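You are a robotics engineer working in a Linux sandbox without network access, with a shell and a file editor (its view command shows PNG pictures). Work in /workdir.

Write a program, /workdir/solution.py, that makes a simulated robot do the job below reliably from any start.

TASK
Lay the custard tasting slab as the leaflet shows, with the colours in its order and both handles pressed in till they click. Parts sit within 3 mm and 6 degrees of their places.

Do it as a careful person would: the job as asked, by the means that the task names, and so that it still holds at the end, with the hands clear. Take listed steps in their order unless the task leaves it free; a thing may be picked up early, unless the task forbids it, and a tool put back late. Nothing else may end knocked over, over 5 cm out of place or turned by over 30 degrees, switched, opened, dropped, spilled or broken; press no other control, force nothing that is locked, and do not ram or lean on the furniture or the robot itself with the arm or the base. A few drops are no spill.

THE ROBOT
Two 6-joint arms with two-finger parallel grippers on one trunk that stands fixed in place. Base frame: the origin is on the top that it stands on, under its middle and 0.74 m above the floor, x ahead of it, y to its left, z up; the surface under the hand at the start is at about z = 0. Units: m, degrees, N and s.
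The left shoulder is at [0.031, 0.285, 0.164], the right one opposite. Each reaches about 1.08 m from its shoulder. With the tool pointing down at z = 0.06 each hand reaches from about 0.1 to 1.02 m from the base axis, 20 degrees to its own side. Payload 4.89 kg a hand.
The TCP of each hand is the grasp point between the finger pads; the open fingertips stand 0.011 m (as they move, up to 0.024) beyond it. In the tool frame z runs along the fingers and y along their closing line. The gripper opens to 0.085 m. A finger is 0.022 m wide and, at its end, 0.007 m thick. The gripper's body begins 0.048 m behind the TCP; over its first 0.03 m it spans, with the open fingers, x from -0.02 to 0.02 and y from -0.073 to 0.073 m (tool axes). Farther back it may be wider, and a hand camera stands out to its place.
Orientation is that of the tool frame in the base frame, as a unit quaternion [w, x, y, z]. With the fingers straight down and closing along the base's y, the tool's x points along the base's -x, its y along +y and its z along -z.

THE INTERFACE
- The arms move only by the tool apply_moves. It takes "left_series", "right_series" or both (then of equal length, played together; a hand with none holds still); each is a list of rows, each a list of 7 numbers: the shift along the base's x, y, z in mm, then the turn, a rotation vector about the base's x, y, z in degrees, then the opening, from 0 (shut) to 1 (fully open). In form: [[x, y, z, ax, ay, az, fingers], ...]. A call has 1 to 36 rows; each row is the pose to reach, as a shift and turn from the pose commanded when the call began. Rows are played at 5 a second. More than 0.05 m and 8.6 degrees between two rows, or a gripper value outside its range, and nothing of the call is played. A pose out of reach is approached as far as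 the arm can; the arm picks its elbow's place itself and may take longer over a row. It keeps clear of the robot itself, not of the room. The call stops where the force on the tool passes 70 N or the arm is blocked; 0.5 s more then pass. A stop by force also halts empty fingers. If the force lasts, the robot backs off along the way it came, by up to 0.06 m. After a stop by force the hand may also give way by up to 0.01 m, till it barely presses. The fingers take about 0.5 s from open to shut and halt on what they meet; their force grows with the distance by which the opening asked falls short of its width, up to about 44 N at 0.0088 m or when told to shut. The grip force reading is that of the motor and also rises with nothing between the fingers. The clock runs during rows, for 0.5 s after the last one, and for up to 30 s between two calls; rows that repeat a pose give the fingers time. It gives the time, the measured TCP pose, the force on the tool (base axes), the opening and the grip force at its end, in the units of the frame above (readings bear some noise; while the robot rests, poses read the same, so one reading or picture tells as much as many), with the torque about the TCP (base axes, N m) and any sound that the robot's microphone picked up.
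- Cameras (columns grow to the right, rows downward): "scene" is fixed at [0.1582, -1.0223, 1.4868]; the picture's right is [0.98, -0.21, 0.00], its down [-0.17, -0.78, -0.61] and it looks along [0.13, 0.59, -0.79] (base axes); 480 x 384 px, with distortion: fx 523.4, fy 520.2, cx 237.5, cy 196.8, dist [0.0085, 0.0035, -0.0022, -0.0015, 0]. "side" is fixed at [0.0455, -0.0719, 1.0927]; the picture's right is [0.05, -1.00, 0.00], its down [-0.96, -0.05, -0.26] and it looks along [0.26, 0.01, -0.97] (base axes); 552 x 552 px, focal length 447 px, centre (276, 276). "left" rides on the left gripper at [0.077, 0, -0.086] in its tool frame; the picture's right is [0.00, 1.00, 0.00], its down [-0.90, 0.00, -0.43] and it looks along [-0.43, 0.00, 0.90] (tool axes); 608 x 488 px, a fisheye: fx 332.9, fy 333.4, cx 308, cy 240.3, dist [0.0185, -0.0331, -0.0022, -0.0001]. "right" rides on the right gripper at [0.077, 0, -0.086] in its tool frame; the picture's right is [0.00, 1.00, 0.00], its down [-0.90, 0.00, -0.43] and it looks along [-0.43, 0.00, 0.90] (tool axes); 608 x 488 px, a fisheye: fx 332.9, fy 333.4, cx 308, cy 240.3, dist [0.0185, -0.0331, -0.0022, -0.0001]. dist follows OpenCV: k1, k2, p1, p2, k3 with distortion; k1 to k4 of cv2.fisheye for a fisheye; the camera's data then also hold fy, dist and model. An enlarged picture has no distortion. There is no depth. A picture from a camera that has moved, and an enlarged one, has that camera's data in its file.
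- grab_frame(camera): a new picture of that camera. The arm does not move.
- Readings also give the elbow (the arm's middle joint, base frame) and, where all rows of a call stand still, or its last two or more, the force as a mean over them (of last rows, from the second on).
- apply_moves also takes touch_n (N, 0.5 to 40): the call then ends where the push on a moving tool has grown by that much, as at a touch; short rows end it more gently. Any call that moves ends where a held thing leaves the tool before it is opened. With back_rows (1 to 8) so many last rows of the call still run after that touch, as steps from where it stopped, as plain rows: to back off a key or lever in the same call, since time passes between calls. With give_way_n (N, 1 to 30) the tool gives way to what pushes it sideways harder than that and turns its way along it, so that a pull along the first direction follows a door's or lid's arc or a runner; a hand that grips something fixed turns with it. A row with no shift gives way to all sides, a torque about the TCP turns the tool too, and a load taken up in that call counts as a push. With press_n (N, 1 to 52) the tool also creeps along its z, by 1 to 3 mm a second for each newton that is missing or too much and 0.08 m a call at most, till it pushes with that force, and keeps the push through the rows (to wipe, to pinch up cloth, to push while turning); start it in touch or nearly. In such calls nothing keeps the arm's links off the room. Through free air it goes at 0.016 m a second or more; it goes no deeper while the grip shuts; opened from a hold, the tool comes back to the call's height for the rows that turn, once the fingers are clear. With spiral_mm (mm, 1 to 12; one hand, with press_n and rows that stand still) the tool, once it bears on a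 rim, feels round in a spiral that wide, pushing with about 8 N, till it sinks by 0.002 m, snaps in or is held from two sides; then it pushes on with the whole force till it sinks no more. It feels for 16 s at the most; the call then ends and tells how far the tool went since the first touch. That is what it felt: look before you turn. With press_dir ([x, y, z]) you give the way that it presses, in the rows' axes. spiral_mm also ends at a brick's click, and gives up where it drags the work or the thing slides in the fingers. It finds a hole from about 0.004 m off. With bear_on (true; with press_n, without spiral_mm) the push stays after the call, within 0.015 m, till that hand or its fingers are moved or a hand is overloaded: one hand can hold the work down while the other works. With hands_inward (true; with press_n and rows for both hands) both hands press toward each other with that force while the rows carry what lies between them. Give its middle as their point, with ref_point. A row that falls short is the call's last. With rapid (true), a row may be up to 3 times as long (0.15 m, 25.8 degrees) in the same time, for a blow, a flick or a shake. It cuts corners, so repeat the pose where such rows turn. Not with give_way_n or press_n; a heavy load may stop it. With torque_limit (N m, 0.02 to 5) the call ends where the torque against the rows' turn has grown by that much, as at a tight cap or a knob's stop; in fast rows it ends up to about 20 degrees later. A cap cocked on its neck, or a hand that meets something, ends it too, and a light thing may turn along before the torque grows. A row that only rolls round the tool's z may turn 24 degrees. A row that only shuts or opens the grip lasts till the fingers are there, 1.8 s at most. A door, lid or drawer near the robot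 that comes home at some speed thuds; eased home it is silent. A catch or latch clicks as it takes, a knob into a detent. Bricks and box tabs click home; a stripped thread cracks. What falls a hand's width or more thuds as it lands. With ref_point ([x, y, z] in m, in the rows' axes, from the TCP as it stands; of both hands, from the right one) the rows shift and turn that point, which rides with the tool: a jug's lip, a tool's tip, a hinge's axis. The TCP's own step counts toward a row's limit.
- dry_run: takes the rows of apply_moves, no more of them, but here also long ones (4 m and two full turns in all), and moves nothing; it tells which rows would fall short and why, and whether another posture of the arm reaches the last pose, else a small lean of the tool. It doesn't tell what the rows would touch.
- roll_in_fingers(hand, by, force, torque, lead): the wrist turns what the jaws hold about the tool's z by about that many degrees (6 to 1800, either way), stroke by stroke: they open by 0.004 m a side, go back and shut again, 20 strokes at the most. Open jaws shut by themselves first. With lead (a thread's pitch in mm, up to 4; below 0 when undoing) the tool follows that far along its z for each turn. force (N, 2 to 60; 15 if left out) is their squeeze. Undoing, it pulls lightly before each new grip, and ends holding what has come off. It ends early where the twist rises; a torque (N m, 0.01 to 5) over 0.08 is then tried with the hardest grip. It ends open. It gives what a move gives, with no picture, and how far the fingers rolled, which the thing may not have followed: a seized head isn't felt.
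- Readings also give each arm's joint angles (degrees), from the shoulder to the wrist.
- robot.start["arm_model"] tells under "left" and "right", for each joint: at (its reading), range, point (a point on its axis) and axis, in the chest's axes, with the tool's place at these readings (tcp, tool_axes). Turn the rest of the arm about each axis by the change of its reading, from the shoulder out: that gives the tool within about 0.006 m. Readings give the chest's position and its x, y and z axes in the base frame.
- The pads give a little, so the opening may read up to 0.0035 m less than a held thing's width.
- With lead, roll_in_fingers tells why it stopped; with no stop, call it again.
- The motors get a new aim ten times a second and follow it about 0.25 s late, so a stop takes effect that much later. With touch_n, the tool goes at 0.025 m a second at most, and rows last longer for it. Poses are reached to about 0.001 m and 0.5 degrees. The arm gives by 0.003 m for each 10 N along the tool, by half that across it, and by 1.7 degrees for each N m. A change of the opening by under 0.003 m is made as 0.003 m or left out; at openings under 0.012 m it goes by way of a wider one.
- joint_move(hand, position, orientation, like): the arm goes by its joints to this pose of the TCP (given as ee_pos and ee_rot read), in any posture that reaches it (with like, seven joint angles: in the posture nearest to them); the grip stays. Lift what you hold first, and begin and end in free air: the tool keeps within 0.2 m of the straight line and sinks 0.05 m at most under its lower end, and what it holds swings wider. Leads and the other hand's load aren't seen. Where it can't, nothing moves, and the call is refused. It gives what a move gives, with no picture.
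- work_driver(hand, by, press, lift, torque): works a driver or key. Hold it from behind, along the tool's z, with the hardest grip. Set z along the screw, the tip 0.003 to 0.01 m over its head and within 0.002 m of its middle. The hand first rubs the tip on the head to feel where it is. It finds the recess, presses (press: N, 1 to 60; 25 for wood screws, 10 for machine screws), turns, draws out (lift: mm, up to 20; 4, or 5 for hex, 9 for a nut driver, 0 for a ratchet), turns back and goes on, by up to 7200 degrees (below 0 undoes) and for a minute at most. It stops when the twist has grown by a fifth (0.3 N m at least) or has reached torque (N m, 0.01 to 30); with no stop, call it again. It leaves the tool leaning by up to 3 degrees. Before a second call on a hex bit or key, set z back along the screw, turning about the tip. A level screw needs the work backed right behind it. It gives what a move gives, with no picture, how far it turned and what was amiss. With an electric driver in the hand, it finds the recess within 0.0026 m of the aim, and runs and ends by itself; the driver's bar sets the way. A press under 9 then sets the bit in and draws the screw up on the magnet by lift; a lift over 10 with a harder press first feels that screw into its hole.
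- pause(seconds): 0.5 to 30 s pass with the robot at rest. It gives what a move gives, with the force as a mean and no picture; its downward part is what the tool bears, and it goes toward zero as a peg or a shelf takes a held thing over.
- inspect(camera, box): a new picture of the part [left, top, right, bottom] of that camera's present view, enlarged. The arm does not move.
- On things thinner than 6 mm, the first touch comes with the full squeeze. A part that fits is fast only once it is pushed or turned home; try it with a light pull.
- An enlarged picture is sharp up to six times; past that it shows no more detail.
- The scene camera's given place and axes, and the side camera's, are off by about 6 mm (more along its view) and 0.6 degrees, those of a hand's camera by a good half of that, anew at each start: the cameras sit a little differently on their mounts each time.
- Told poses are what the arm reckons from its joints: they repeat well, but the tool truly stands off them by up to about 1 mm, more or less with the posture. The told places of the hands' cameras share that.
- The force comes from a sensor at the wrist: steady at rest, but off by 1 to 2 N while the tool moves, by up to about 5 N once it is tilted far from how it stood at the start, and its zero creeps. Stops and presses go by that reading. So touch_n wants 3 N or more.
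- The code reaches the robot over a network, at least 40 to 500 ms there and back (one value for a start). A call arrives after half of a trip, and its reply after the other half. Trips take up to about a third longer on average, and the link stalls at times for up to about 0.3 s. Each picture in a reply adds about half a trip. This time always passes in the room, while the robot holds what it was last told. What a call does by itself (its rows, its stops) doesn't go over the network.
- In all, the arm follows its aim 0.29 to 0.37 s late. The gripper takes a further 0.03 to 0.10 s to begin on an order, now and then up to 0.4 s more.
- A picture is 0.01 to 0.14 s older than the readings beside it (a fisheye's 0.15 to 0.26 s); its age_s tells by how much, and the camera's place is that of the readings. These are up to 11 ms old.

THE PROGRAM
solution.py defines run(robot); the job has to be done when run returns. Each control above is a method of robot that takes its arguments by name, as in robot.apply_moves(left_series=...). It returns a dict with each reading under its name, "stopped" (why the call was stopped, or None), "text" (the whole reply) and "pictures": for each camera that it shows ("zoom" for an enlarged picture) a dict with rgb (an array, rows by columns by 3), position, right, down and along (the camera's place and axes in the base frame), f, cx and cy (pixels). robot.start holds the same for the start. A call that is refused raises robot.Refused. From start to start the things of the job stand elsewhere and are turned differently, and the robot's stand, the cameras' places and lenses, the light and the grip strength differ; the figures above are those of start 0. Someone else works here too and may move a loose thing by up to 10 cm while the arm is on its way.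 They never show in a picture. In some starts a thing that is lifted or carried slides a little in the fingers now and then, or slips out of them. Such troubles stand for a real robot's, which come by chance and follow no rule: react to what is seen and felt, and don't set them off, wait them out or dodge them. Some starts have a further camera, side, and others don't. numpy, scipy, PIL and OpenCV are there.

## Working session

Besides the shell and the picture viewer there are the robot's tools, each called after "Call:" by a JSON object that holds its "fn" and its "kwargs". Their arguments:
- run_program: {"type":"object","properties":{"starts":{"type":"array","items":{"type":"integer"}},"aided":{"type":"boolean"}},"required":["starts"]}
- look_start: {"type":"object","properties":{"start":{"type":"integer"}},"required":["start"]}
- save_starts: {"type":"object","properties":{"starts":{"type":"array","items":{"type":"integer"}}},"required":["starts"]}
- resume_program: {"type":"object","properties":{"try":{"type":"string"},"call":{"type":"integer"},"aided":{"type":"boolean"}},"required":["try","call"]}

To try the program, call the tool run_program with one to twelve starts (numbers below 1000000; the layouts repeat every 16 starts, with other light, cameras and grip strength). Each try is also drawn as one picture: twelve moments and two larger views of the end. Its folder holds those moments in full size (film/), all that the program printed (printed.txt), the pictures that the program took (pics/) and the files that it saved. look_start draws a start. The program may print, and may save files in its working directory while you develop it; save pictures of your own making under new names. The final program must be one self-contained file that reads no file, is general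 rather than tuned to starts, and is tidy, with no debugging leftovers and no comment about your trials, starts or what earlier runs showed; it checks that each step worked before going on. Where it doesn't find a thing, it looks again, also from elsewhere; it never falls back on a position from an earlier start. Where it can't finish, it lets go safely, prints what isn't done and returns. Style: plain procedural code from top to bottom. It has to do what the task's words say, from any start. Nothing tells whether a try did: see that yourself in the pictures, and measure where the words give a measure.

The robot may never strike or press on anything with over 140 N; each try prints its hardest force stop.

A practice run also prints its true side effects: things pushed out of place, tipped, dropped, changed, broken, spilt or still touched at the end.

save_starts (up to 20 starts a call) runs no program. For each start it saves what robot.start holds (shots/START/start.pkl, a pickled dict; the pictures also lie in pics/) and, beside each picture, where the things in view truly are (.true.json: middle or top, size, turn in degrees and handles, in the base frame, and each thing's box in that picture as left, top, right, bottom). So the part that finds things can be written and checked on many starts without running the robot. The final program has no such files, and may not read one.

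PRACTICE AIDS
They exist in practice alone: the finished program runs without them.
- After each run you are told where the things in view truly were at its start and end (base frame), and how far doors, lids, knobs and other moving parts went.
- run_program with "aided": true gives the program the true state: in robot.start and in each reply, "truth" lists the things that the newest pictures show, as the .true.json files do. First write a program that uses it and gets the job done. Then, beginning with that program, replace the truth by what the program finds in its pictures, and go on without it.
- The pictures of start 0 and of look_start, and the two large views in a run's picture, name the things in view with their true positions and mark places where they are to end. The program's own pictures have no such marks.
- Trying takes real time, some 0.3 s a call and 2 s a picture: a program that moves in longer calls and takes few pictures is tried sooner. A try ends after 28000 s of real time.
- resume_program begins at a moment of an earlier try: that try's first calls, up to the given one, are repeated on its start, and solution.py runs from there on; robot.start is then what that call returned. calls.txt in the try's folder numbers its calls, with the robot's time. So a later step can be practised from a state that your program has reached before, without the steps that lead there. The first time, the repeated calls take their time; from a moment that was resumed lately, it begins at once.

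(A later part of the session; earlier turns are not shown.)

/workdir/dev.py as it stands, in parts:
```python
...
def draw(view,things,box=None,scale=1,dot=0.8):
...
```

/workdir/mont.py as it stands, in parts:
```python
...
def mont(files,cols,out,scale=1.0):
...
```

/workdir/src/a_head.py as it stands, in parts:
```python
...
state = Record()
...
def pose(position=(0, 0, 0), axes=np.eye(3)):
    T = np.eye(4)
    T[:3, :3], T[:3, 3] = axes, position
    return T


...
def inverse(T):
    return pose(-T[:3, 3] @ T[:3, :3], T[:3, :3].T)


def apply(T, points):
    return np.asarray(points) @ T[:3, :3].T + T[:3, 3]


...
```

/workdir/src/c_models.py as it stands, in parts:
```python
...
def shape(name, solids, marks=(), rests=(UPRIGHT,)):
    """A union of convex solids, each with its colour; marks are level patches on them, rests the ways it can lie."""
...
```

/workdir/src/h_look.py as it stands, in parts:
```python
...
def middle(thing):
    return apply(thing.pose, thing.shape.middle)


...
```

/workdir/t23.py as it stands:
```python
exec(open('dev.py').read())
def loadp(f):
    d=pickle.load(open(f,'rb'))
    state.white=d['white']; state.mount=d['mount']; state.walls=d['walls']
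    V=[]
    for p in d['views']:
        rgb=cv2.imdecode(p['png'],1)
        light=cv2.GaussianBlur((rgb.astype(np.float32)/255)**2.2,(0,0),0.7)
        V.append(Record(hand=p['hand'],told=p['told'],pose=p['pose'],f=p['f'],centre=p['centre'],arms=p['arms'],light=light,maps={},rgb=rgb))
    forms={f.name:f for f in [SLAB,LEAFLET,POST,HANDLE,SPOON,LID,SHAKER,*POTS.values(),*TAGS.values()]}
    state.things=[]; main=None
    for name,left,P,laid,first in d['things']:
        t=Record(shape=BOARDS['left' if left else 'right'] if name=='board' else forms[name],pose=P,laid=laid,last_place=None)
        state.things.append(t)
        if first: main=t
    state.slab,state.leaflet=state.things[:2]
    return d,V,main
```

Call:
{"fn": "run_program", "kwargs": {"starts": [49,50,51,52,53,54,55,56,57,58,59,62]}}

```text
start 49: the program ran to its end; ended at 1195 s after 610 calls; force stops 0; side effects: none; picture: runs/013_start49/film.png
truly, at the start (base frame, m): marble slab middle [0.361, 0.062, 0.011], turned -89.0 degrees; yellow custard pot middle [0.253, 0.384, 0.027], turned -90.0 degrees; yellow flavour tag middle [0.293, -0.17, 0.027], turned -90.0 degrees; brown custard pot middle [0.34, 0.384, 0.027], turned -90.0 degrees; brown flavour tag middle [0.233, -0.17, 0.027], turned -90.0 degrees; pink custard pot middle [0.253, 0.472, 0.027], turned -90.0 degrees; pink flavour tag middle [0.293, -0.235, 0.027], turned -90.0 degrees; green custard pot middle [0.34, 0.472, 0.027], turned -90.0 degrees; green flavour tag middle [0.233, -0.235, 0.027], turned -90.0 degrees; glass lid middle [0.416, 0.472, 0.024], turned -90.0 degrees; glass lid middle [0.496, 0.472, 0.024], turned -90.0 degrees; glass lid middle [0.416, 0.384, 0.024], turned -90.0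 degrees; glass lid middle [0.534, 0.338, 0.023], turned -101.0 degrees; tasting spoon middle [0.453, -0.18, 0.024], turned -90.0 degrees; tasting spoon middle [0.453, -0.233, 0.024], turned -90.0 degrees; tasting spoon middle [0.453, -0.286, 0.024], turned -90.0 degrees
truly, at the end (base frame, m): marble slab middle [0.361, 0.062, 0.011], turned -89.0 degrees; yellow custard pot middle [0.355, 0.166, 0.032], turned -177.0 degrees; yellow flavour tag middle [0.295, 0.166, 0.031], turned -89.0 degrees; brown custard pot middle [0.356, 0.097, 0.032], turned 160.0 degrees; brown flavour tag middle [0.297, 0.096, 0.031], turned -89.0 degrees; pink custard pot middle [0.358, 0.026, 0.032], turned 153.0 degrees; pink flavour tag middle [0.298, 0.026, 0.031], turned -89.0 degrees; green custard pot middle [0.359, -0.043, 0.032], turned 145.0 degrees; green flavour tag middle [0.3, -0.044, 0.031], turned -89.0 degrees; glass lid middle [0.358, 0.027, 0.059], turned 151.0 degrees; glass lid middle [0.36, -0.044, 0.059], turned 146.0 degrees; glass lid middle [0.354, 0.166, 0.059], turned 161.0 degrees; glass lid middle [0.357, 0.097, 0.059], turned -46.0 degrees; tasting spoon middle [0.416, 0.178, 0.061], turned -92.0 degrees; tasting spoon middle [0.417, 0.121, 0.061], turned -90.0 degrees; tasting spoon middle [0.42, 0.004, 0.061], turned -92.0 degrees
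yellow tag at -105 mm: the left arm finds no free way
brown tag at -35 mm: the left arm finds no free way
The slab is laid.

start 50: the program ran to its end; ended at 935 s after 401 calls; force stops 0; side effects: none; picture: runs/013_start50/film.png
truly, at the start (base frame, m): marble slab middle [0.37, 0.055, 0.011], turned -90.0 degrees; yellow custard pot middle [0.253, 0.384, 0.027], turned -90.0 degrees; yellow flavour tag middle [0.293, -0.17, 0.027], turned -90.0 degrees; brown custard pot middle [0.362, 0.375, 0.027], turned -40.0 degrees; brown flavour tag middle [0.233, -0.17, 0.027], turned -90.0 degrees; pink custard pot middle [0.253, 0.472, 0.027], turned -90.0 degrees; pink flavour tag middle [0.293, -0.235, 0.027], turned -90.0 degrees; green custard pot middle [0.34, 0.472, 0.027], turned -90.0 degrees; green flavour tag middle [0.233, -0.235, 0.027], turned -90.0 degrees; glass lid middle [0.416, 0.472, 0.024], turned -90.0 degrees; glass lid middle [0.518, 0.5, 0.024], turned -22.0 degrees; glass lid middle [0.451, 0.303, 0.024], turned 16.0 degrees; glass lid middle [0.496, 0.384, 0.024], turned -90.0 degrees; tasting spoon middle [0.453, -0.18, 0.024], turned -90.0 degrees; tasting spoon middle [0.453, -0.233, 0.024], turned -90.0 degrees; tasting spoon middle [0.453, -0.286, 0.024], turned -90.0 degrees
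truly, at the end (base frame, m): marble slab middle [0.369, 0.055, 0.011], turned -90.0 degrees; yellow custard pot middle [0.365, 0.159, 0.032], turned -25.0 degrees; yellow flavour tag middle [0.304, 0.159, 0.031], turned -90.0 degrees; brown custard pot middle [0.365, 0.09, 0.032], turned 4.0 degrees; brown flavour tag middle [0.182, 0.081, 0.018], turned 180.0 degrees; pink custard pot middle [0.366, 0.02, 0.032], turned -61.0 degrees; pink flavour tag middle [0.293, -0.235, 0.027], turned -90.0 degrees; green custard pot middle [0.367, -0.05, 0.032], turned 103.0 degrees; green flavour tag middle [0.233, -0.235, 0.027], turned -90.0 degrees; glass lid middle [0.366, 0.021, 0.059], turned -103.0 degrees; glass lid middle [0.367, -0.049, 0.059], turned -12.0 degrees; glass lid middle [0.365, 0.16, 0.059], turned 40.0 degrees; glass lid middle [0.366, 0.089, 0.059], turned -101.0 degrees; tasting spoon middle [0.452, -0.18, 0.023], turned -89.0 degrees; tasting spoon middle [0.452, -0.233, 0.023], turned -89.0 degrees; tasting spoon middle [0.453, -0.286, 0.023], turned -89.0 degrees
yellow tag at -105 mm: the left arm finds no free way
yellow tag at -105 mm: the left arm finds no free way
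yellow tag at -105 mm: the left arm finds no free way
brown tag at -35 mm: the left arm finds no free way
brown tag at -35 mm: the left arm finds no free way
brown tag at -35 mm: the left arm finds no free way
brown tag at -35 mm: the left arm finds no free way
brown tag at -35 mm: the left arm finds no free way
brown tag at -35 mm: the left arm finds no free way
brown tag at -35 mm: the left arm finds no free way
Stopping: the left arm finds no free way
Not done: brown tag at -35 mm, pink tag at 35 mm, green tag at 105 mm, shaker at 0 mm, spoon at -115 mm, spoon at -58 mm, spoon at 58 mm, spoon at 115 mm

start 51: the program ran to its end; ended at 1416 s after 762 calls; force stops 0; side effects: none; picture: runs/013_start51/film.png
truly, at the start (base frame, m): marble slab middle [0.403, 0.058, 0.011], turned -90.0 degrees; yellow custard pot middle [0.253, 0.384, 0.027], turned -90.0 degrees; yellow flavour tag middle [0.293, -0.17, 0.027], turned -90.0 degrees; brown custard pot middle [0.392, 0.384, 0.027], turned 33.0 degrees; brown flavour tag middle [0.233, -0.17, 0.027], turned -90.0 degrees; pink custard pot middle [0.253, 0.472, 0.027], turned -90.0 degrees; pink flavour tag middle [0.293, -0.235, 0.027], turned -90.0 degrees; green custard pot middle [0.34, 0.472, 0.027], turned -90.0 degrees; green flavour tag middle [0.233, -0.235, 0.027], turned -90.0 degrees; glass lid middle [0.416, 0.472, 0.024], turned -90.0 degrees; glass lid middle [0.507, 0.505, 0.024], turned 162.0 degrees; glass lid middle [0.382, 0.298, 0.024], turned 1.0 degrees; glass lid middle [0.496, 0.384, 0.024], turned -90.0 degrees; tasting spoon middle [0.452, -0.18, 0.024], turned -90.0 degrees; tasting spoon middle [0.452, -0.233, 0.024], turned -90.0 degrees; tasting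 spoon middle [0.452, -0.286, 0.024], turned -90.0 degrees
truly, at the end (base frame, m): marble slab middle [0.403, 0.058, 0.011], turned -90.0 degrees; yellow custard pot middle [0.399, 0.164, 0.032], turned -164.0 degrees; yellow flavour tag middle [0.339, 0.163, 0.031], turned -90.0 degrees; brown custard pot middle [0.398, 0.093, 0.032], turned -67.0 degrees; brown flavour tag middle [0.339, 0.094, 0.031], turned -90.0 degrees; pink custard pot middle [0.399, 0.023, 0.032], turned 171.0 degrees; pink flavour tag middle [0.339, 0.023, 0.031], turned -90.0 degrees; green custard pot middle [0.399, -0.047, 0.032], turned 156.0 degrees; green flavour tag middle [0.339, -0.047, 0.031], turned -90.0 degrees; glass lid middle [0.399, 0.023, 0.059], turned 151.0 degrees; glass lid middle [0.398, -0.047, 0.059], turned 63.0 degrees; glass lid middle [0.399, 0.163, 0.059], turned -71.0 degrees; glass lid middle [0.398, 0.093, 0.059], turned 173.0 degrees; tasting spoon middle [0.46, 0.173, 0.061], turned -86.0 degrees; tasting spoon middle [0.461, 0.116, 0.061], turned -85.0 degrees; tasting spoon middle [0.451, -0.289, 0.023], turned -89.0 degrees
brown tag at -35 mm: the left arm finds no free way
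brown tag at -35 mm: the left arm finds no free way
brown tag at -35 mm: the left arm finds no free way
brown tag at -35 mm: the left arm finds no free way
spoon at -115 mm: the spoon does not go into its place
spoon at -115 mm: the spoon does not go into its place
spoon at -115 mm: the spoon does not go into its place
spoon at -115 mm: the spoon does not sit right
spoon at -58 mm: the spoon does not sit right
spoon at -58 mm: the spoon does not sit right
spoon at -58 mm: the spoon does not sit right
spoon at 58 mm: the spoon is not where it was
spoon at 58 mm: no grip on the spoon is free
spoon at 58 mm: no grip on the spoon is free
spoon at 58 mm: no grip on the spoon is free
spoon at 58 mm: no grip on the spoon is free
spoon at 58 mm: no grip on the spoon is free
spoon at 58 mm: no grip on the spoon is free
Stopping: no grip on the spoon is free
Not done: spoon at 58 mm, spoon at 115 mm

start 52: the program ran to its end; ended at 1122 s after 654 calls; force stops 0; side effects: none; picture: runs/013_start52/film.png
truly, at the start (base frame, m): marble slab middle [0.325, 0.076, 0.011], turned -95.0 degrees; yellow custard pot middle [0.22, 0.369, 0.027], turned 2.0 degrees; yellow flavour tag middle [0.239, -0.199, 0.027], turned -88.0 degrees; brown custard pot middle [0.29, 0.384, 0.027], turned -90.0 degrees; brown flavour tag middle [0.179, -0.201, 0.027], turned -88.0 degrees; pink custard pot middle [0.203, 0.472, 0.027], turned -90.0 degrees; pink flavour tag middle [0.241, -0.264, 0.027], turned -89.0 degrees; green custard pot middle [0.29, 0.472, 0.027], turned -90.0 degrees; green flavour tag middle [0.182, -0.266, 0.027], turned -88.0 degrees; glass lid middle [0.366, 0.472, 0.024], turned -90.0 degrees; glass lid middle [0.465, 0.482, 0.024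], turned 75.0 degrees; glass lid middle [0.366, 0.384, 0.024], turned -90.0 degrees; glass lid middle [0.488, 0.391, 0.022], turned -44.0 degrees; tasting spoon middle [0.399, -0.203, 0.024], turned -88.0 degrees; tasting spoon middle [0.401, -0.256, 0.024], turned -88.0 degrees; tasting spoon middle [0.403, -0.309, 0.024], turned -88.0 degrees
truly, at the end (base frame, m): marble slab middle [0.325, 0.076, 0.011], turned -95.0 degrees; yellow custard pot middle [0.33, 0.181, 0.032], turned -105.0 degrees; yellow flavour tag middle [0.27, 0.186, 0.031], turned -95.0 degrees; brown custard pot middle [0.325, 0.111, 0.032], turned -10.0 degrees; brown flavour tag middle [0.264, 0.116, 0.031], turned -94.0 degrees; pink custard pot middle [0.318, 0.041, 0.032], turned -50.0 degrees; pink flavour tag middle [0.259, 0.047, 0.031], turned -95.0 degrees; green custard pot middle [0.313, -0.029, 0.032], turned -60.0 degrees; green flavour tag middle [0.253, -0.024, 0.031], turned -95.0 degrees; glass lid middle [0.326, 0.11, 0.059], turned -159.0 degrees; glass lid middle [0.314, -0.029, 0.059], turned 8.0 degrees; glass lid middle [0.331, 0.18, 0.059], turned -162.0 degrees; glass lid middle [0.319, 0.04, 0.059], turned -90.0 degrees; tasting spoon middle [0.392, 0.186, 0.061], turned -94.0 degrees; tasting spoon middle [0.388, 0.129, 0.061], turned -95.0 degrees; tasting spoon middle [0.378, 0.012, 0.061], turned -96.0 degrees
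brown tag at -35 mm: the brown tag slipped out
spoon at 58 mm: the spoon is not where it was
The slab is laid.

start 53: the program ran to its end; ended at 947 s after 493 calls; force stops 0; side effects: none; picture: runs/013_start53/film.png
truly, at the start (base frame, m): marble slab middle [0.387, 0.058, 0.011], turned -89.0 degrees; yellow custard pot middle [0.253, 0.384, 0.027], turned -90.0 degrees; yellow flavour tag middle [0.279, -0.174, 0.027], turned -91.0 degrees; brown custard pot middle [0.34, 0.384, 0.027], turned -90.0 degrees; brown flavour tag middle [0.219, -0.173, 0.027], turned -91.0 degrees; pink custard pot middle [0.253, 0.472, 0.027], turned -90.0 degrees; pink flavour tag middle [0.277, -0.239, 0.027], turned -91.0 degrees; green custard pot middle [0.34, 0.472, 0.027], turned -90.0 degrees; green flavour tag middle [0.217, -0.238, 0.027], turned -91.0 degrees; glass lid middle [0.416, 0.472, 0.024], turned -90.0 degrees; glass lid middle [0.496, 0.472, 0.024], turned -90.0 degrees; glass lid middle [0.452, 0.293, 0.024], turned -172.0 degrees; glass lid middle [0.496, 0.384, 0.024], turned -90.0 degrees; tasting spoon middle [0.438, -0.188, 0.024], turned -91.0 degrees; tasting spoon middle [0.437, -0.241, 0.024], turned -91.0 degrees; tasting spoon middle [0.436, -0.294, 0.024], turned -91.0 degrees
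truly, at the end (base frame, m): marble slab middle [0.387, 0.058, 0.011], turned -89.0 degrees; yellow custard pot middle [0.382, 0.163, 0.032], turned -22.0 degrees; yellow flavour tag middle [0.321, 0.161, 0.031], turned -90.0 degrees; brown custard pot middle [0.383, 0.093, 0.032], turned -59.0 degrees; brown flavour tag middle [0.228, -0.131, 0.007], turned -96.0 degrees; pink custard pot middle [0.384, 0.023, 0.032], turned -61.0 degrees; pink flavour tag middle [0.276, -0.237, 0.027], turned -92.0 degrees; green custard pot middle [0.385, -0.046, 0.032], turned 77.0 degrees; green flavour tag middle [0.216, -0.235, 0.027], turned -92.0 degrees; glass lid middle [0.384, 0.023, 0.059], turned -91.0 degrees; glass lid middle [0.386, -0.047, 0.059], turned -86.0 degrees; glass lid middle [0.382, 0.163, 0.059], turned -152.0 degrees; glass lid middle [0.383, 0.093, 0.059], turned -70.0 degrees; tasting spoon middle [0.437, -0.19, 0.023], turned -91.0 degrees; tasting spoon middle [0.435, -0.243, 0.023], turned -91.0 degrees; tasting spoon middle [0.433, -0.295, 0.023], turned -92.0 degrees
green pot at 105 mm: the green pot slipped out
green pot at 105 mm: the green pot is not where it was
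yellow tag at -105 mm: the left arm finds no free way
yellow tag at -105 mm: the left arm finds no free way
brown tag at -35 mm: the brown tag slipped out
brown tag at -35 mm: the fingers missed the brown tag
brown tag at -35 mm: the fingers missed the brown tag
brown tag at -35 mm: no grip on the brown tag is free
brown tag at -35 mm: no grip on the brown tag is free
brown tag at -35 mm: no grip on the brown tag is free
brown tag at -35 mm: no grip on the brown tag is free
Stopping: no grip on the brown tag is free
Not done: brown tag at -35 mm, pink tag at 35 mm, green tag at 105 mm, shaker at 0 mm, spoon at -115 mm, spoon at -58 mm, spoon at 58 mm, spoon at 115 mm

start 54: the program ran to its end; ended at 1346 s after 720 calls; force stops 0; side effects: none; picture: runs/013_start54/film.png
truly, at the start (base frame, m): marble slab middle [0.403, 0.012, 0.011], turned -86.0 degrees; yellow custard pot middle [0.253, 0.334, 0.027], turned -90.0 degrees; yellow flavour tag middle [0.26, -0.283, 0.027], turned -77.0 degrees; brown custard pot middle [0.34, 0.334, 0.027], turned -90.0 degrees; brown flavour tag middle [0.202, -0.297, 0.027], turned -77.0 degrees; pink custard pot middle [0.253, 0.422, 0.027], turned -90.0 degrees; pink flavour tag middle [0.275, -0.347, 0.027], turned -77.0 degrees; green custard pot middle [0.34, 0.422, 0.027], turned -90.0 degrees; green flavour tag middle [0.216, -0.36, 0.027], turned -77.0 degrees; glass lid middle [0.416, 0.422, 0.024], turned -90.0 degrees; glass lid middle [0.541, 0.449, 0.021], turned -131.0 degrees; glass lid middle [0.416, 0.334, 0.024], turned -90.0 degrees; glass lid middle [0.519, 0.316, 0.024], turned -9.0 degrees; tasting spoon middle [0.418, -0.257, 0.024], turned -77.0 degrees; tasting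 spoon middle [0.43, -0.308, 0.024], turned -77.0 degrees; tasting spoon middle [0.442, -0.36, 0.024], turned -77.0 degrees
truly, at the end (base frame, m): marble slab middle [0.403, 0.012, 0.011], turned -86.0 degrees; yellow custard pot middle [0.392, 0.117, 0.032], turned -6.0 degrees; yellow flavour tag middle [0.332, 0.112, 0.031], turned 94.0 degrees; brown custard pot middle [0.397, 0.047, 0.032], turned -137.0 degrees; brown flavour tag middle [0.337, 0.043, 0.031], turned -87.0 degrees; pink custard pot middle [0.401, -0.023, 0.032], turned -28.0 degrees; pink flavour tag middle [0.341, -0.027, 0.031], turned -86.0 degrees; green custard pot middle [0.406, -0.093, 0.032], turned -154.0 degrees; green flavour tag middle [0.346, -0.096, 0.031], turned -86.0 degrees; glass lid middle [0.402, -0.023, 0.059], turned -157.0 degrees; glass lid middle [0.406, -0.093, 0.059], turned 179.0 degrees; glass lid middle [0.392, 0.116, 0.059], turned -142.0 degrees; glass lid middle [0.398, 0.047, 0.059], turned -45.0 degrees; tasting spoon middle [0.453, 0.131, 0.061], turned -86.0 degrees; tasting spoon middle [0.22, 0.079, 0.055], turned -11.0 degrees; tasting spoon middle [0.442, -0.36, 0.023], turned -77.0 degrees
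spoon at -58 mm: the spoon does not sit right
spoon at -58 mm: the spoon does not go into its place
spoon at -58 mm: the spoon does not go into its place
spoon at -58 mm: the spoon does not go into its place
spoon at -58 mm: the spoon has shifted in the hand
spoon at -58 mm: the spoon cannot be laid as it is held
spoon at -58 mm: no spoon was found
Stopping: no spoon was found
Not done: spoon at -58 mm, spoon at 58 mm, spoon at 115 mm

start 55: the program ran to its end; ended at 1151 s after 628 calls; force stops 0; side effects: none; picture: runs/013_start55/film.png
truly, at the start (base frame, m): marble slab middle [0.391, 0.068, 0.011], turned -93.0 degrees; yellow custard pot middle [0.253, 0.384, 0.027], turned -90.0 degrees; yellow flavour tag middle [0.293, -0.17, 0.027], turned -90.0 degrees; brown custard pot middle [0.34, 0.384, 0.027], turned -90.0 degrees; brown flavour tag middle [0.233, -0.17, 0.027], turned -90.0 degrees; pink custard pot middle [0.253, 0.472, 0.027], turned -90.0 degrees; pink flavour tag middle [0.293, -0.235, 0.027], turned -90.0 degrees; green custard pot middle [0.34, 0.472, 0.027], turned -90.0 degrees; green flavour tag middle [0.233, -0.235, 0.027], turned -90.0 degrees; glass lid middle [0.399, 0.303, 0.024], turned -69.0 degrees; glass lid middle [0.527, 0.525, 0.022], turned -141.0 degrees; glass lid middle [0.416, 0.384, 0.024], turned -90.0 degrees; glass lid middle [0.495, 0.307, 0.024], turned -91.0 degrees; tasting spoon middle [0.452, -0.18, 0.024], turned -90.0 degrees; tasting spoon middle [0.452, -0.233, 0.024], turned -90.0 degrees; tasting spoon middle [0.452, -0.286, 0.024], turned -90.0 degrees
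truly, at the end (base frame, m): marble slab middle [0.391, 0.068, 0.011], turned -93.0 degrees; yellow custard pot middle [0.391, 0.174, 0.032], turned -25.0 degrees; yellow flavour tag middle [0.331, 0.176, 0.031], turned -93.0 degrees; brown custard pot middle [0.388, 0.104, 0.032], turned -160.0 degrees; brown flavour tag middle [0.328, 0.106, 0.031], turned -92.0 degrees; pink custard pot middle [0.385, 0.033, 0.032], turned -41.0 degrees; pink flavour tag middle [0.325, 0.036, 0.031], turned -93.0 degrees; green custard pot middle [0.382, -0.037, 0.032], turned -175.0 degrees; green flavour tag middle [0.322, -0.034, 0.031], turned -93.0 degrees; glass lid middle [0.392, 0.173, 0.059], turned -109.0 degrees; glass lid middle [0.383, -0.037, 0.059], turned 87.0 degrees; glass lid middle [0.386, 0.034, 0.059], turned -141.0 degrees; glass lid middle [0.389, 0.103, 0.059], turned -131.0 degrees; tasting spoon middle [0.454, 0.18, 0.061], turned -93.0 degrees; tasting spoon middle [0.451, 0.124, 0.061], turned -97.0 degrees; tasting spoon middle [0.446, 0.007, 0.061], turned -96.0 degrees
The slab is laid.

start 56: the program ran to its end; ended at 1330 s after 697 calls; force stops 0; side effects: none; picture: runs/013_start56/film.png
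truly, at the start (base frame, m): marble slab middle [0.408, -0.038, 0.011], turned -83.0 degrees; yellow custard pot middle [0.253, 0.284, 0.027], turned -90.0 degrees; yellow flavour tag middle [0.293, -0.27, 0.027], turned -90.0 degrees; brown custard pot middle [0.34, 0.284, 0.027], turned -90.0 degrees; brown flavour tag middle [0.233, -0.27, 0.027], turned -90.0 degrees; pink custard pot middle [0.253, 0.372, 0.027], turned -90.0 degrees; pink flavour tag middle [0.293, -0.335, 0.027], turned -90.0 degrees; green custard pot middle [0.34, 0.372, 0.027], turned -90.0 degrees; green flavour tag middle [0.233, -0.335, 0.027], turned -90.0 degrees; glass lid middle [0.416, 0.372, 0.024], turned -90.0 degrees; glass lid middle [0.542, 0.372, 0.021], turned -93.0 degrees; glass lid middle [0.419, 0.299, 0.024], turned 8.0 degrees; glass lid middle [0.527, 0.257, 0.024], turned 10.0 degrees; tasting spoon middle [0.453, -0.28, 0.024], turned -90.0 degrees; tasting spoon middle [0.453, -0.333, 0.024], turned -90.0 degrees; tasting spoon middle [0.453, -0.386, 0.024], turned -90.0 degrees
truly, at the end (base frame, m): marble slab middle [0.408, -0.038, 0.011], turned -83.0 degrees; yellow custard pot middle [0.391, 0.065, 0.032], turned 174.0 degrees; yellow flavour tag middle [0.331, 0.058, 0.031], turned -82.0 degrees; brown custard pot middle [0.399, -0.004, 0.032], turned 130.0 degrees; brown flavour tag middle [0.34, -0.011, 0.031], turned -82.0 degrees; pink custard pot middle [0.409, -0.074, 0.032], turned 167.0 degrees; pink flavour tag middle [0.349, -0.081, 0.031], turned -82.0 degrees; green custard pot middle [0.418, -0.143, 0.032], turned 108.0 degrees; green flavour tag middle [0.358, -0.15, 0.031], turned -82.0 degrees; glass lid middle [0.41, -0.073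, 0.059], turned -64.0 degrees; glass lid middle [0.418, -0.142, 0.059], turned -54.0 degrees; glass lid middle [0.392, 0.065, 0.059], turned 57.0 degrees; glass lid middle [0.4, -0.004, 0.059], turned -2.0 degrees; tasting spoon middle [0.451, 0.084, 0.061], turned -85.0 degrees; tasting spoon middle [0.458, 0.026, 0.061], turned -87.0 degrees; tasting spoon middle [0.473, -0.088, 0.061], turned -84.0 degrees
lid at -35 mm: the lid slipped out
yellow tag at -105 mm: the yellow tag does not go into its place
spoon at 115 mm: the spoon does not sit right
The slab is laid.

start 57: the program ran to its end; ended at 1291 s after 709 calls; force stops 0; side effects: none; picture: runs/013_start57/film.png
truly, at the start (base frame, m): marble slab middle [0.388, 0.062, 0.011], turned -96.0 degrees; yellow custard pot middle [0.272, 0.401, 0.027], turned -90.0 degrees; yellow flavour tag middle [0.279, -0.218, 0.027], turned -83.0 degrees; brown custard pot middle [0.366, 0.311, 0.027], turned 2.0 degrees; brown flavour tag middle [0.219, -0.226, 0.027], turned -83.0 degrees; pink custard pot middle [0.272, 0.489, 0.027], turned -90.0 degrees; pink flavour tag middle [0.287, -0.283, 0.027], turned -83.0 degrees; green custard pot middle [0.34, 0.451, 0.027], turned -2.0 degrees; green flavour tag middle [0.228, -0.291, 0.027], turned -83.0 degrees; glass lid middle [0.435, 0.488, 0.024], turned -90.0 degrees; glass lid middle [0.537, 0.503, 0.024], turned -104.0 degrees; glass lid middle [0.435, 0.4, 0.024], turned -90.0 degrees; glass lid middle [0.515, 0.399, 0.024], turned -90.0 degrees; tasting spoon middle [0.438, -0.208, 0.024], turned -83.0 degrees; tasting spoon middle [0.445, -0.26, 0.024], turned -83.0 degrees; tasting spoon middle [0.452, -0.313, 0.024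], turned -83.0 degrees
truly, at the end (base frame, m): marble slab middle [0.388, 0.062, 0.011], turned -96.0 degrees; yellow custard pot middle [0.397, 0.167, 0.032], turned -21.0 degrees; yellow flavour tag middle [0.336, 0.174, 0.031], turned -97.0 degrees; brown custard pot middle [0.388, 0.096, 0.032], turned -54.0 degrees; brown flavour tag middle [0.329, 0.104, 0.031], turned -96.0 degrees; pink custard pot middle [0.381, 0.027, 0.032], turned -32.0 degrees; pink flavour tag middle [0.321, 0.034, 0.031], turned 83.0 degrees; green custard pot middle [0.373, -0.042, 0.032], turned -85.0 degrees; green flavour tag middle [0.313, -0.035, 0.031], turned -96.0 degrees; glass lid middle [0.381, 0.028, 0.059], turned -163.0 degrees; glass lid middle [0.374, -0.042, 0.059], turned -162.0 degrees; glass lid middle [0.396, 0.166, 0.059], turned -149.0 degrees; glass lid middle [0.389, 0.097, 0.059], turned -160.0 degrees; tasting spoon middle [0.459, 0.169, 0.061], turned -100.0 degrees; tasting spoon middle [0.452, 0.113, 0.061], turned -94.0 degrees; tasting spoon middle [0.439, -0.003, 0.061], turned -95.0 degrees
green pot at 105 mm: the green pot slipped out
yellow tag at -105 mm: the left arm finds no free way
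yellow tag at -105 mm: the left arm finds no free way
shaker at 0 mm: the left arm finds no free way
shaker at 0 mm: the left arm finds no free way
spoon at -115 mm: the spoon does not sit right
spoon at 115 mm: the spoon is not where it was
spoon at 115 mm: no grip on the spoon is free
spoon at 115 mm: no grip on the spoon is free
spoon at 115 mm: no grip on the spoon is free
spoon at 115 mm: no grip on the spoon is free
spoon at 115 mm: no grip on the spoon is free
spoon at 115 mm: no grip on the spoon is free
Stopping: no grip on the spoon is free
Not done: spoon at 115 mm

start 58: the program ran to its end; ended at 1223 s after 665 calls; force stops 0; side effects: none; picture: runs/013_start58/film.png
truly, at the start (base frame, m): marble slab middle [0.363, -0.027, 0.011], turned -94.0 degrees; yellow custard pot middle [0.253, 0.284, 0.027], turned -90.0 degrees; yellow flavour tag middle [0.287, -0.286, 0.027], turned -91.0 degrees; brown custard pot middle [0.34, 0.284, 0.027], turned -90.0 degrees; brown flavour tag middle [0.227, -0.285, 0.027], turned -91.0 degrees; pink custard pot middle [0.253, 0.372, 0.027], turned -90.0 degrees; pink flavour tag middle [0.286, -0.351, 0.027], turned -91.0 degrees; green custard pot middle [0.34, 0.372, 0.027], turned -90.0 degrees; green flavour tag middle [0.226, -0.35, 0.027], turned -91.0 degrees; glass lid middle [0.476, 0.205, 0.024], turned -166.0 degrees; glass lid middle [0.522, 0.387, 0.024], turned 56.0 degrees; glass lid middle [0.454, 0.298, 0.024], turned 23.0 degrees; glass lid middle [0.432, 0.428, 0.021], turned -175.0 degrees; tasting spoon middle [0.446, -0.297, 0.024], turned -91.0 degrees; tasting spoon middle [0.446, -0.35, 0.024], turned -91.0 degrees; tasting spoon middle [0.445, -0.403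, 0.024], turned -91.0 degrees
truly, at the end (base frame, m): marble slab middle [0.363, -0.027, 0.011], turned -94.0 degrees; yellow custard pot middle [0.366, 0.078, 0.032], turned -5.0 degrees; yellow flavour tag middle [0.307, 0.083, 0.031], turned -94.0 degrees; brown custard pot middle [0.361, 0.008, 0.032], turned 131.0 degrees; brown flavour tag middle [0.302, 0.013, 0.031], turned -94.0 degrees; pink custard pot middle [0.356, -0.061, 0.032], turned -26.0 degrees; pink flavour tag middle [0.297, -0.057, 0.031], turned -94.0 degrees; green custard pot middle [0.351, -0.131, 0.032], turned 130.0 degrees; green flavour tag middle [0.291, -0.127, 0.031], turned -94.0 degrees; glass lid middle [0.367, 0.077, 0.059], turned 80.0 degrees; glass lid middle [0.356, -0.062, 0.059], turned -50.0 degrees; glass lid middle [0.36, 0.007, 0.059], turned -94.0 degrees; glass lid middle [0.351, -0.132, 0.059], turned -13.0 degrees; tasting spoon middle [0.429, 0.084, 0.061], turned -91.0 degrees; tasting spoon middle [0.424, 0.026, 0.061], turned -93.0 degrees; tasting spoon middle [0.416, -0.09, 0.061], turned -94.0 degrees
pink pot at 35 mm: the pink pot does not sit right
pink pot at 35 mm: the pink pot slipped out
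shaker at 0 mm: the shaker is not where it was
The slab is laid.

start 59: the program ran to its end; ended at 1414 s after 663 calls; force stops 0; side effects: none; picture: runs/013_start59/film.png
truly, at the start (base frame, m): marble slab middle [0.42, 0.013, 0.011], turned -90.0 degrees; yellow custard pot middle [0.253, 0.334, 0.027], turned -90.0 degrees; yellow flavour tag middle [0.283, -0.229, 0.027], turned -88.0 degrees; brown custard pot middle [0.44, 0.322, 0.027], turned -2.0 degrees; brown flavour tag middle [0.223, -0.231, 0.027], turned -88.0 degrees; pink custard pot middle [0.253, 0.422, 0.027], turned -90.0 degrees; pink flavour tag middle [0.285, -0.294, 0.027], turned -88.0 degrees; green custard pot middle [0.325, 0.331, 0.027], turned -173.0 degrees; green flavour tag middle [0.225, -0.296, 0.027], turned -88.0 degrees; glass lid middle [0.416, 0.422, 0.024], turned -90.0 degrees; glass lid middle [0.527, 0.363, 0.024], turned 104.0 degrees; glass lid middle [0.394, 0.244, 0.024], turned 166.0 degrees; glass lid middle [0.537, 0.273, 0.022], turned -86.0 degrees; tasting spoon middle [0.442, -0.233, 0.024], turned -88.0 degrees; tasting spoon middle [0.444, -0.286, 0.024], turned -88.0 degrees; tasting spoon middle [0.446, -0.339, 0.024], turned -88.0 degrees
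truly, at the end (base frame, m): marble slab middle [0.42, 0.013, 0.011], turned -90.0 degrees; yellow custard pot middle [0.416, 0.117, 0.032], turned -131.0 degrees; yellow flavour tag middle [0.356, 0.118, 0.031], turned -90.0 degrees; brown custard pot middle [0.416, 0.047, 0.032], turned -51.0 degrees; brown flavour tag middle [0.357, 0.048, 0.031], turned -90.0 degrees; pink custard pot middle [0.416, -0.022, 0.032], turned -155.0 degrees; pink flavour tag middle [0.356, -0.023, 0.031], turned 90.0 degrees; green custard pot middle [0.416, -0.092, 0.032], turned 122.0 degrees; green flavour tag middle [0.356, -0.092, 0.031], turned -90.0 degrees; glass lid middle [0.417, -0.092, 0.059], turned -177.0 degrees; glass lid middle [0.416, -0.021, 0.059], turned 40.0 degrees; glass lid middle [0.416, 0.117, 0.059], turned 129.0 degrees; glass lid middle [0.417, 0.048, 0.059], turned -13.0 degrees; tasting spoon middle [0.478, 0.127, 0.061], turned -91.0 degrees; tasting spoon middle [0.478, 0.071, 0.061], turned -90.0 degrees; tasting spoon middle [0.478, -0.046, 0.061], turned -91.0 degrees
yellow tag at -105 mm: the left arm finds no free way
brown tag at -35 mm: the left arm finds no free way
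brown tag at -35 mm: the left arm finds no free way
brown tag at -35 mm: the left arm finds no free way
brown tag at -35 mm: the left arm finds no free way
The slab is laid.

start 62: the program ran to its end; ended at 1265 s after 704 calls; force stops 0; side effects: none; picture: runs/013_start62/film.png
truly, at the start (base frame, m): marble slab middle [0.392, 0.06, 0.011], turned 96.0 degrees; yellow custard pot middle [0.253, 0.384, 0.027], turned -90.0 degrees; yellow flavour tag middle [0.275, -0.217, 0.027], turned -84.0 degrees; brown custard pot middle [0.376, 0.32, 0.027], turned 74.0 degrees; brown flavour tag middle [0.215, -0.223, 0.027], turned -84.0 degrees; pink custard pot middle [0.253, 0.472, 0.027], turned -90.0 degrees; pink flavour tag middle [0.281, -0.282, 0.027], turned -84.0 degrees; green custard pot middle [0.34, 0.472, 0.027], turned -90.0 degrees; green flavour tag middle [0.222, -0.288, 0.027], turned -84.0 degrees; glass lid middle [0.416, 0.472, 0.024], turned -90.0 degrees; glass lid middle [0.496, 0.472, 0.024], turned -90.0 degrees; glass lid middle [0.463, 0.301, 0.024], turned -60.0 degrees; glass lid middle [0.496, 0.384, 0.024], turned -90.0 degrees; tasting spoon middle [0.435, -0.212, 0.024], turned -84.0 degrees; tasting spoon middle [0.44, -0.264, 0.024], turned -84.0 degrees; tasting spoon middle [0.445, -0.317, 0.024], turned -84.0 degrees
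truly, at the end (base frame, m): marble slab middle [0.392, 0.06, 0.011], turned 96.0 degrees; yellow custard pot middle [0.406, -0.043, 0.032], turned 149.0 degrees; yellow flavour tag middle [0.466, -0.037, 0.031], turned -84.0 degrees; brown custard pot middle [0.4, 0.026, 0.032], turned -48.0 degrees; brown flavour tag middle [0.459, 0.031, 0.031], turned -84.0 degrees; pink custard pot middle [0.393, 0.095, 0.032], turned 131.0 degrees; pink flavour tag middle [0.452, 0.101, 0.031], turned 96.0 degrees; green custard pot middle [0.386, 0.166, 0.032], turned -66.0 degrees; green flavour tag middle [0.445, 0.171, 0.031], turned -84.0 degrees; glass lid middle [0.392, 0.096, 0.059], turned -126.0 degrees; glass lid middle [0.387, 0.165, 0.059], turned -90.0 degrees; glass lid middle [0.408, -0.044, 0.059], turned -58.0 degrees; glass lid middle [0.4, 0.026, 0.059], turned -92.0 degrees; tasting spoon middle [0.345, -0.059, 0.061], turned 95.0 degrees; tasting spoon middle [0.339, -0.003, 0.061], turned 96.0 degrees; tasting spoon middle [0.328, 0.113, 0.061], turned 95.0 degrees
yellow tag at -105 mm: the yellow tag is not where it was
yellow tag at -105 mm: the yellow tag slipped out
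spoon at 115 mm: the fingers missed the spoon
spoon at 115 mm: the right arm did not get through: stopped in row 1 (right hand): the held thing left the tool; the commanded pose is now the measured one
spoon at 115 mm: the right hand touched something on its way
spoon at 115 mm: the right hand touched something on its way
spoon at 115 mm: the right hand touched something on its way
spoon at 115 mm: the right hand touched something on its way
spoon at 115 mm: the right hand touched something on its way
Stopping: the right hand touched something on its way
Not done: spoon at 115 mm
```

```bash
cd /workdir && for s in 49 50 51 52 53 54 55 56 57 58 59 62; do echo $s $(tail -1 runs/013_start$s/log.txt | cut -c1-10) $(grep walls runs/013_start$s/log.txt | cut -c10-) $(grep missing runs/013_start$s/log.txt| cut -c10-); done; grep -v '   pic' runs/013_start51/log.txt | sed -n '/JOB spoon at -115/,$p' | grep -v register | cut -c1-170 | head -90
```

```text
49 1185 1387 walls (0.658 0.730) missing ()
50 910 1085 walls (0.690 0.730) missing ()
51 1398 1745 walls (0.678 0.735) missing ()
52 1122 1373 walls (0.640 0.735) missing ()
53 941 1141 walls (0.658 0.730) missing ()
54 1332 1603 walls (0.645 0.685) missing ()
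55 1141 1413 walls (0.695 0.735) missing ()
56 1319 1533 walls (0.700 0.635) missing ()
57 1272 1542 walls (0.690 0.735) missing ()
58 1213 1464 walls (0.694 0.635) missing ()
59 1402 1566 walls (0.678 0.680) missing ()
62 1254 1469 walls (0.695 0.730) missing ()
 829 1087 JOB spoon at -115 mm
 829 1089 plan spoon [0.452 -0.181 0.0233] (right 4.2 [0.0000 0.0000 -0.0250] 0.0248 0.559)
 842 1097 pregrasp spoon 0.861 mm[-1.3 -0.5 -0.1] deg[0.3 0.3 0.3]
 846 1100 at mm[0.2 -0.2 -0.3] deg[-0.1 0.2 0.1] (-0.700 1.0 0.700) False
 848 1100 grip right spoon 0.0084 0.0088 (-0.800 0.800 0.500)
 850 1103 carry right None 3.3
 863 1116 hold spoon 0.878 mm[1.3 -0.1 -1.1] deg[-24.9 -1.0 0.0]
 870 1121 grip left spoon 0.0084 0.0088 (2.3 3.1 0.700)
 874 1124 carry left 0.395 None
 886 1146 hold spoon 0.808 mm[2.8 0.2 -1.0] deg[0.2 1.7 -0.1]
 890 1151 lower 4 mm[-0.3 0.4 13.5] deg[-0.1 0.2 -0.0] (1.1 0.400 -0.200) True 0
 892 1153 lower 7 mm[-0.1 0.3 13.5] deg[0.0 0.2 -0.0] (1.4 0.300 0.400) True 0
 893 1156 lower 10 mm[0.0 0.2 13.4] deg[-0.1 0.2 -0.0] (1.0 0.300 0.700) True 0
 910 1198 spiral 9, 50.8, -83.4]
right_elbow: [0.166, -0.3731, 0.5731]
left joints allow a turn about the tool's z of: [120.0, -220.0]
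the left tool went since the first touch: [0.002, 0.0008, -0.0027]
chest position: [0.0, -0.0001, 0.164]
chest axes: [[1.0, 0.0, 0.0001], [0.0, 1.0, 0.0001], [-0.0001, -0.0001, 1.0]] mm[1.9 1.0 10.7] deg[-0.3 0.8 0.5]
 911 1200 lower 7 mm[2.4 0.6 10.0] deg[-0.1 0.5 -0.3] (0.700 0.200 -0.300) True 0
 911 1200 MISHAP spoon at -115 mm the spoon does not go into its place
 914 1203 carry left 0.400 None
 919 1213 hold spoon 0.792 mm[0.6 0.0 -4.1] deg[0.0 -0.6 0.0]
 921 1218 hold spoon 0.806 mm[0.4 0.1 0.4] deg[0.0 0.4 -0.1]
 924 1221 lower 4 mm[-0.0 0.1 13.4] deg[0.1 -0.1 -0.3] (0.800 0.400 0.600) True 0
 925 1223 lower 7 mm[0.1 0.0 13.3] deg[0.1 -0.1 -0.3] (1.1 0.200 0.800) True 0
 926 1225 lower 10 mm[0.2 -0.1 13.3] deg[0.1 -0.1 -0.3] (1.1 0.0000 0.700) True 0
 944 1264 spiral  123.9, 50.8, -83.4]
right_elbow: [0.166, -0.3731, 0.5731]
left joints allow a turn about the tool's z of: [120.0, -220.0]
the left tool went since the first touch: [0.0014, -0.0027, -0.0022]
chest position: [0.0, -0.0001, 0.164]
chest axes: [[1.0, 0.0, 0.0001], [0.0, 1.0, 0.0], [-0.0001, 0.0, 1.0]] mm[1.4 -3.0 10.8] deg[0.6 -0.3 -1.4]
 945 1266 lower 7 mm[0.4 -3.0 10.3] deg[0.2 -0.3 -0.5] (1.2 1.2 0.300) True 0
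 945 1266 MISHAP spoon at -115 mm the spoon does not go into its place
 947 1268 carry left 0.401 None
 953 1278 hold spoon 0.754 mm[1.9 -0.3 -1.8] deg[1.0 2.1 -0.0]
 958 1283 lower 4 mm[0.1 0.3 11.7] deg[-0.1 0.0 -0.3] (0.900 0.200 0.300) True 0
 959 1284 lower 7 mm[0.2 0.2 11.7] deg[-0.1 0.0 -0.3] (0.900 0.300 0.700) True 0
 960 1286 lower 10 mm[0.2 0.2 11.7] deg[-0.3 -0.0 -0.3] (0.700 0.200 0.500) True 0
 978 1320 spiral 105.5, 51.3, -102.2]
right_elbow: [0.2181, -0.354, 0.5529]
left joints allow a turn about the tool's z of: [120.0, -220.0]
the left tool went since the first touch: [0.0006, -0.0028, -0.0022]
chest position: [0.0, -0.0001, 0.164]
chest axes: [[1.0, 0.0, 0.0001], [0.0, 1.0, 0.0], [-0.0001, 0.0, 1.0]] mm[1.1 -2.6 9.5] deg[-0.2 -0.7 -1.1]
 979 1322 lower 7 mm[0.3 -2.8 9.4] deg[-0.1 -0.6 -0.7] (1.3 0.100 0.200) True 0
 979 1322 MISHAP spoon at -115 mm the spoon does not go into its place
 981 1324 carry left 0.413 None
 987 1331 hold spoon 0.739 mm[-0.1 -0.3 -3.2] deg[0.2 0.9 0.1]
 987 1331 hold again 0.819 mm[-0.7 -0.1 -7.3] deg[-0.5 -5.6 0.2]
 989 1335 hold spoon 0.782 mm[0.2 0.4 0.1] deg[-0.3 -0.1 -0.0]
 994 1340 lower 4 mm[0.7 0.5 1.3] deg[0.0 -0.0 0.1] (0.500 0.600 0.900) True 0
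1000 1347 verify spoon (0.771 0.819 0.787 0.739) 0.0023 7.8 mm[0.9 -1.6 -1.3] deg[7.0 3.4 -0.4]
1000 1347 MISHAP spoon at -115 mm the spoon does not sit right
1000 1347 plan spoon [0.461 0.172 0.0609] (left 0.929 [0.0000 0.0000 -0.0010] 0.0248 7.8)
1004 1350 pregrasp spoon 0.941 mm[0.2 -2.4 0.2] deg[1.3 -0.1 0.4]
1010 1353 at mm[-0.1 0.5 0.3] deg[0.2 -0.3 -0.2] (0.0000 0.900 -0.800) False
1011 1355 grip left spoon 0.0084 0.0088 (1.2 1.0 0.100)
1013 1357 carry left 0.394 None
1019 1365 hold spoon 0.785 mm[0.9 0.2 -0.1] deg[0.1 -2.7 0.1]
1024 1369 lower 4 mm[-0.4 -0.5 14.2] deg[-0.1 0.0 0.3] (1.1 1.1 0.400) True 0
1026 1372 lower 7 mm[-0.1 -0.0 -1.4] deg[0.1 0.0 -0.2] (1.0 1.8 0.800) True 0
1032 1378 verify spoon (0.795 0.813 0.781 0.842) 0.0020 1.5 mm[-0.1 1.3 -1.5] deg[-0.5 0.1 1.4]
1032 1378 JOB spoon at -58 mm
1032 1380 plan spoon [0.451 -0.234 0.0235] (right 4.4 [0.0000 0.0000 -0.0250] 0.0248 0.253)
1042 1386 pregrasp spoon 0.819 mm[-0.9 -2.3 0.2] deg[0.2 1.0 0.8]
1047 1388 at mm[-0.4 -0.0 -0.1] deg[0.3 -0.1 0.0] (0.300 0.600 0.200) False
1048 1389 grip right spoon 0.0084 0.0088 (0.300 1.9 0.600)
1050 1391 carry right None 3.3
1059 1401 hold spoon 0.838 mm[-0.0 -0.2 -0.4] deg[-17.1 -0.7 0.2]
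1066 1406 grip left spoon 0.0088 0.0088 (4.0 1.5 -0.300)
1070 1409 carry left 0.428 None
1082 1421 hold spoon 0.789 mm[2.8 0.1 -0.6] deg[0.4 -0.0 -0.0]
1086 1425 lower 4 mm[-0.1 -0.0 14.0] deg[0.2 -0.3 -0.2] (0.900 -0.100 0.800) True 0
1088 1427 lower 7 mm[0.0 -0.0 14.0] deg[0.2 -0.4 -0.2] (0.900 -0.300 0.700) True 0
1089 1429 lower 10 mm[0.1 -0.1 13.9] deg[0.2 -0.3 -0.2] (0.900 -0.500 0.800) True 0
1098 1446 spiral .0]
the left tool went since the first touch: [-0.0025, -0.0002, -0.0167]
chest position: [0.0, -0.0001, 0.164]
chest axes: [[1.0, 0.0, 0.0], [0.0, 1.0, 0.0], [0.0, 0.0, 1.0]]
stopped in row 3 (left hand): it sank and bears again, or is held from two sides; the commanded pose is now the measured one mm[-2.2 -0.4 -2.7] deg[2.0 -1.7 -0.2]
1099 1448 lower 7 mm[-2.1 -0.4 -2.8] deg[2.0 -1.7 -0.2] (0.700 0.600 2.7) False 0
1104 1455 verify spoon (0.856 0.853 0.856 0.826) 0.0027 4.8 mm[-2.0 -1.0 -1.6] deg[4.8 -0.4 -0.2]
1104 1455 MISHAP spoon at -58 mm the spoon does not sit right
1104 1455 plan spoon [0.459 0.116 0.0606] (left 0.982 [0.0000 0.0000 -0.0010] 0.0248 4.8)
1108 1460 pregrasp spoon 0.931 mm[0.2 -2.2 0.2] deg[1.1 -0.0 0.4]
1112 1462 at mm[-0.2 -0.3 0.2] deg[0.3 -0.3 -0.3] (0.400 0.200 -0.700) False
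1113 1464 grip left spoon 0.0084 0.0088 (1.0 0.700 -0.500)
1115 1467 carry left 0.427 None
```

```bash
cd /workdir && cat > t29.py <<'E'
exec(open('t23.py').read())
ims=[]
d,V,t=loadp('runs/013_start55/'+sorted(f for f in __import__('os').listdir('runs/013_start55') if 'survey' in f and f.endswith('pkl'))[0])
for t in [t for t in state.things if 'tag' in t.shape.name]:
    for v in V[1:]:
        im=draw(v,[],(middle(t),.034,240)); loc=apply(inverse(t.pose),v.pose[:3,3])
        cv2.putText(im,' dx%.2f'%(v.pose[0,3]-t.pose[0,3]),(2,12),0,0.45,(0,0,255),1); ims.append(im)
mont(ims,4,'v/m.png')
E
OMP_NUM_THREADS=1 python t29.py
```

```text
(no output)
```

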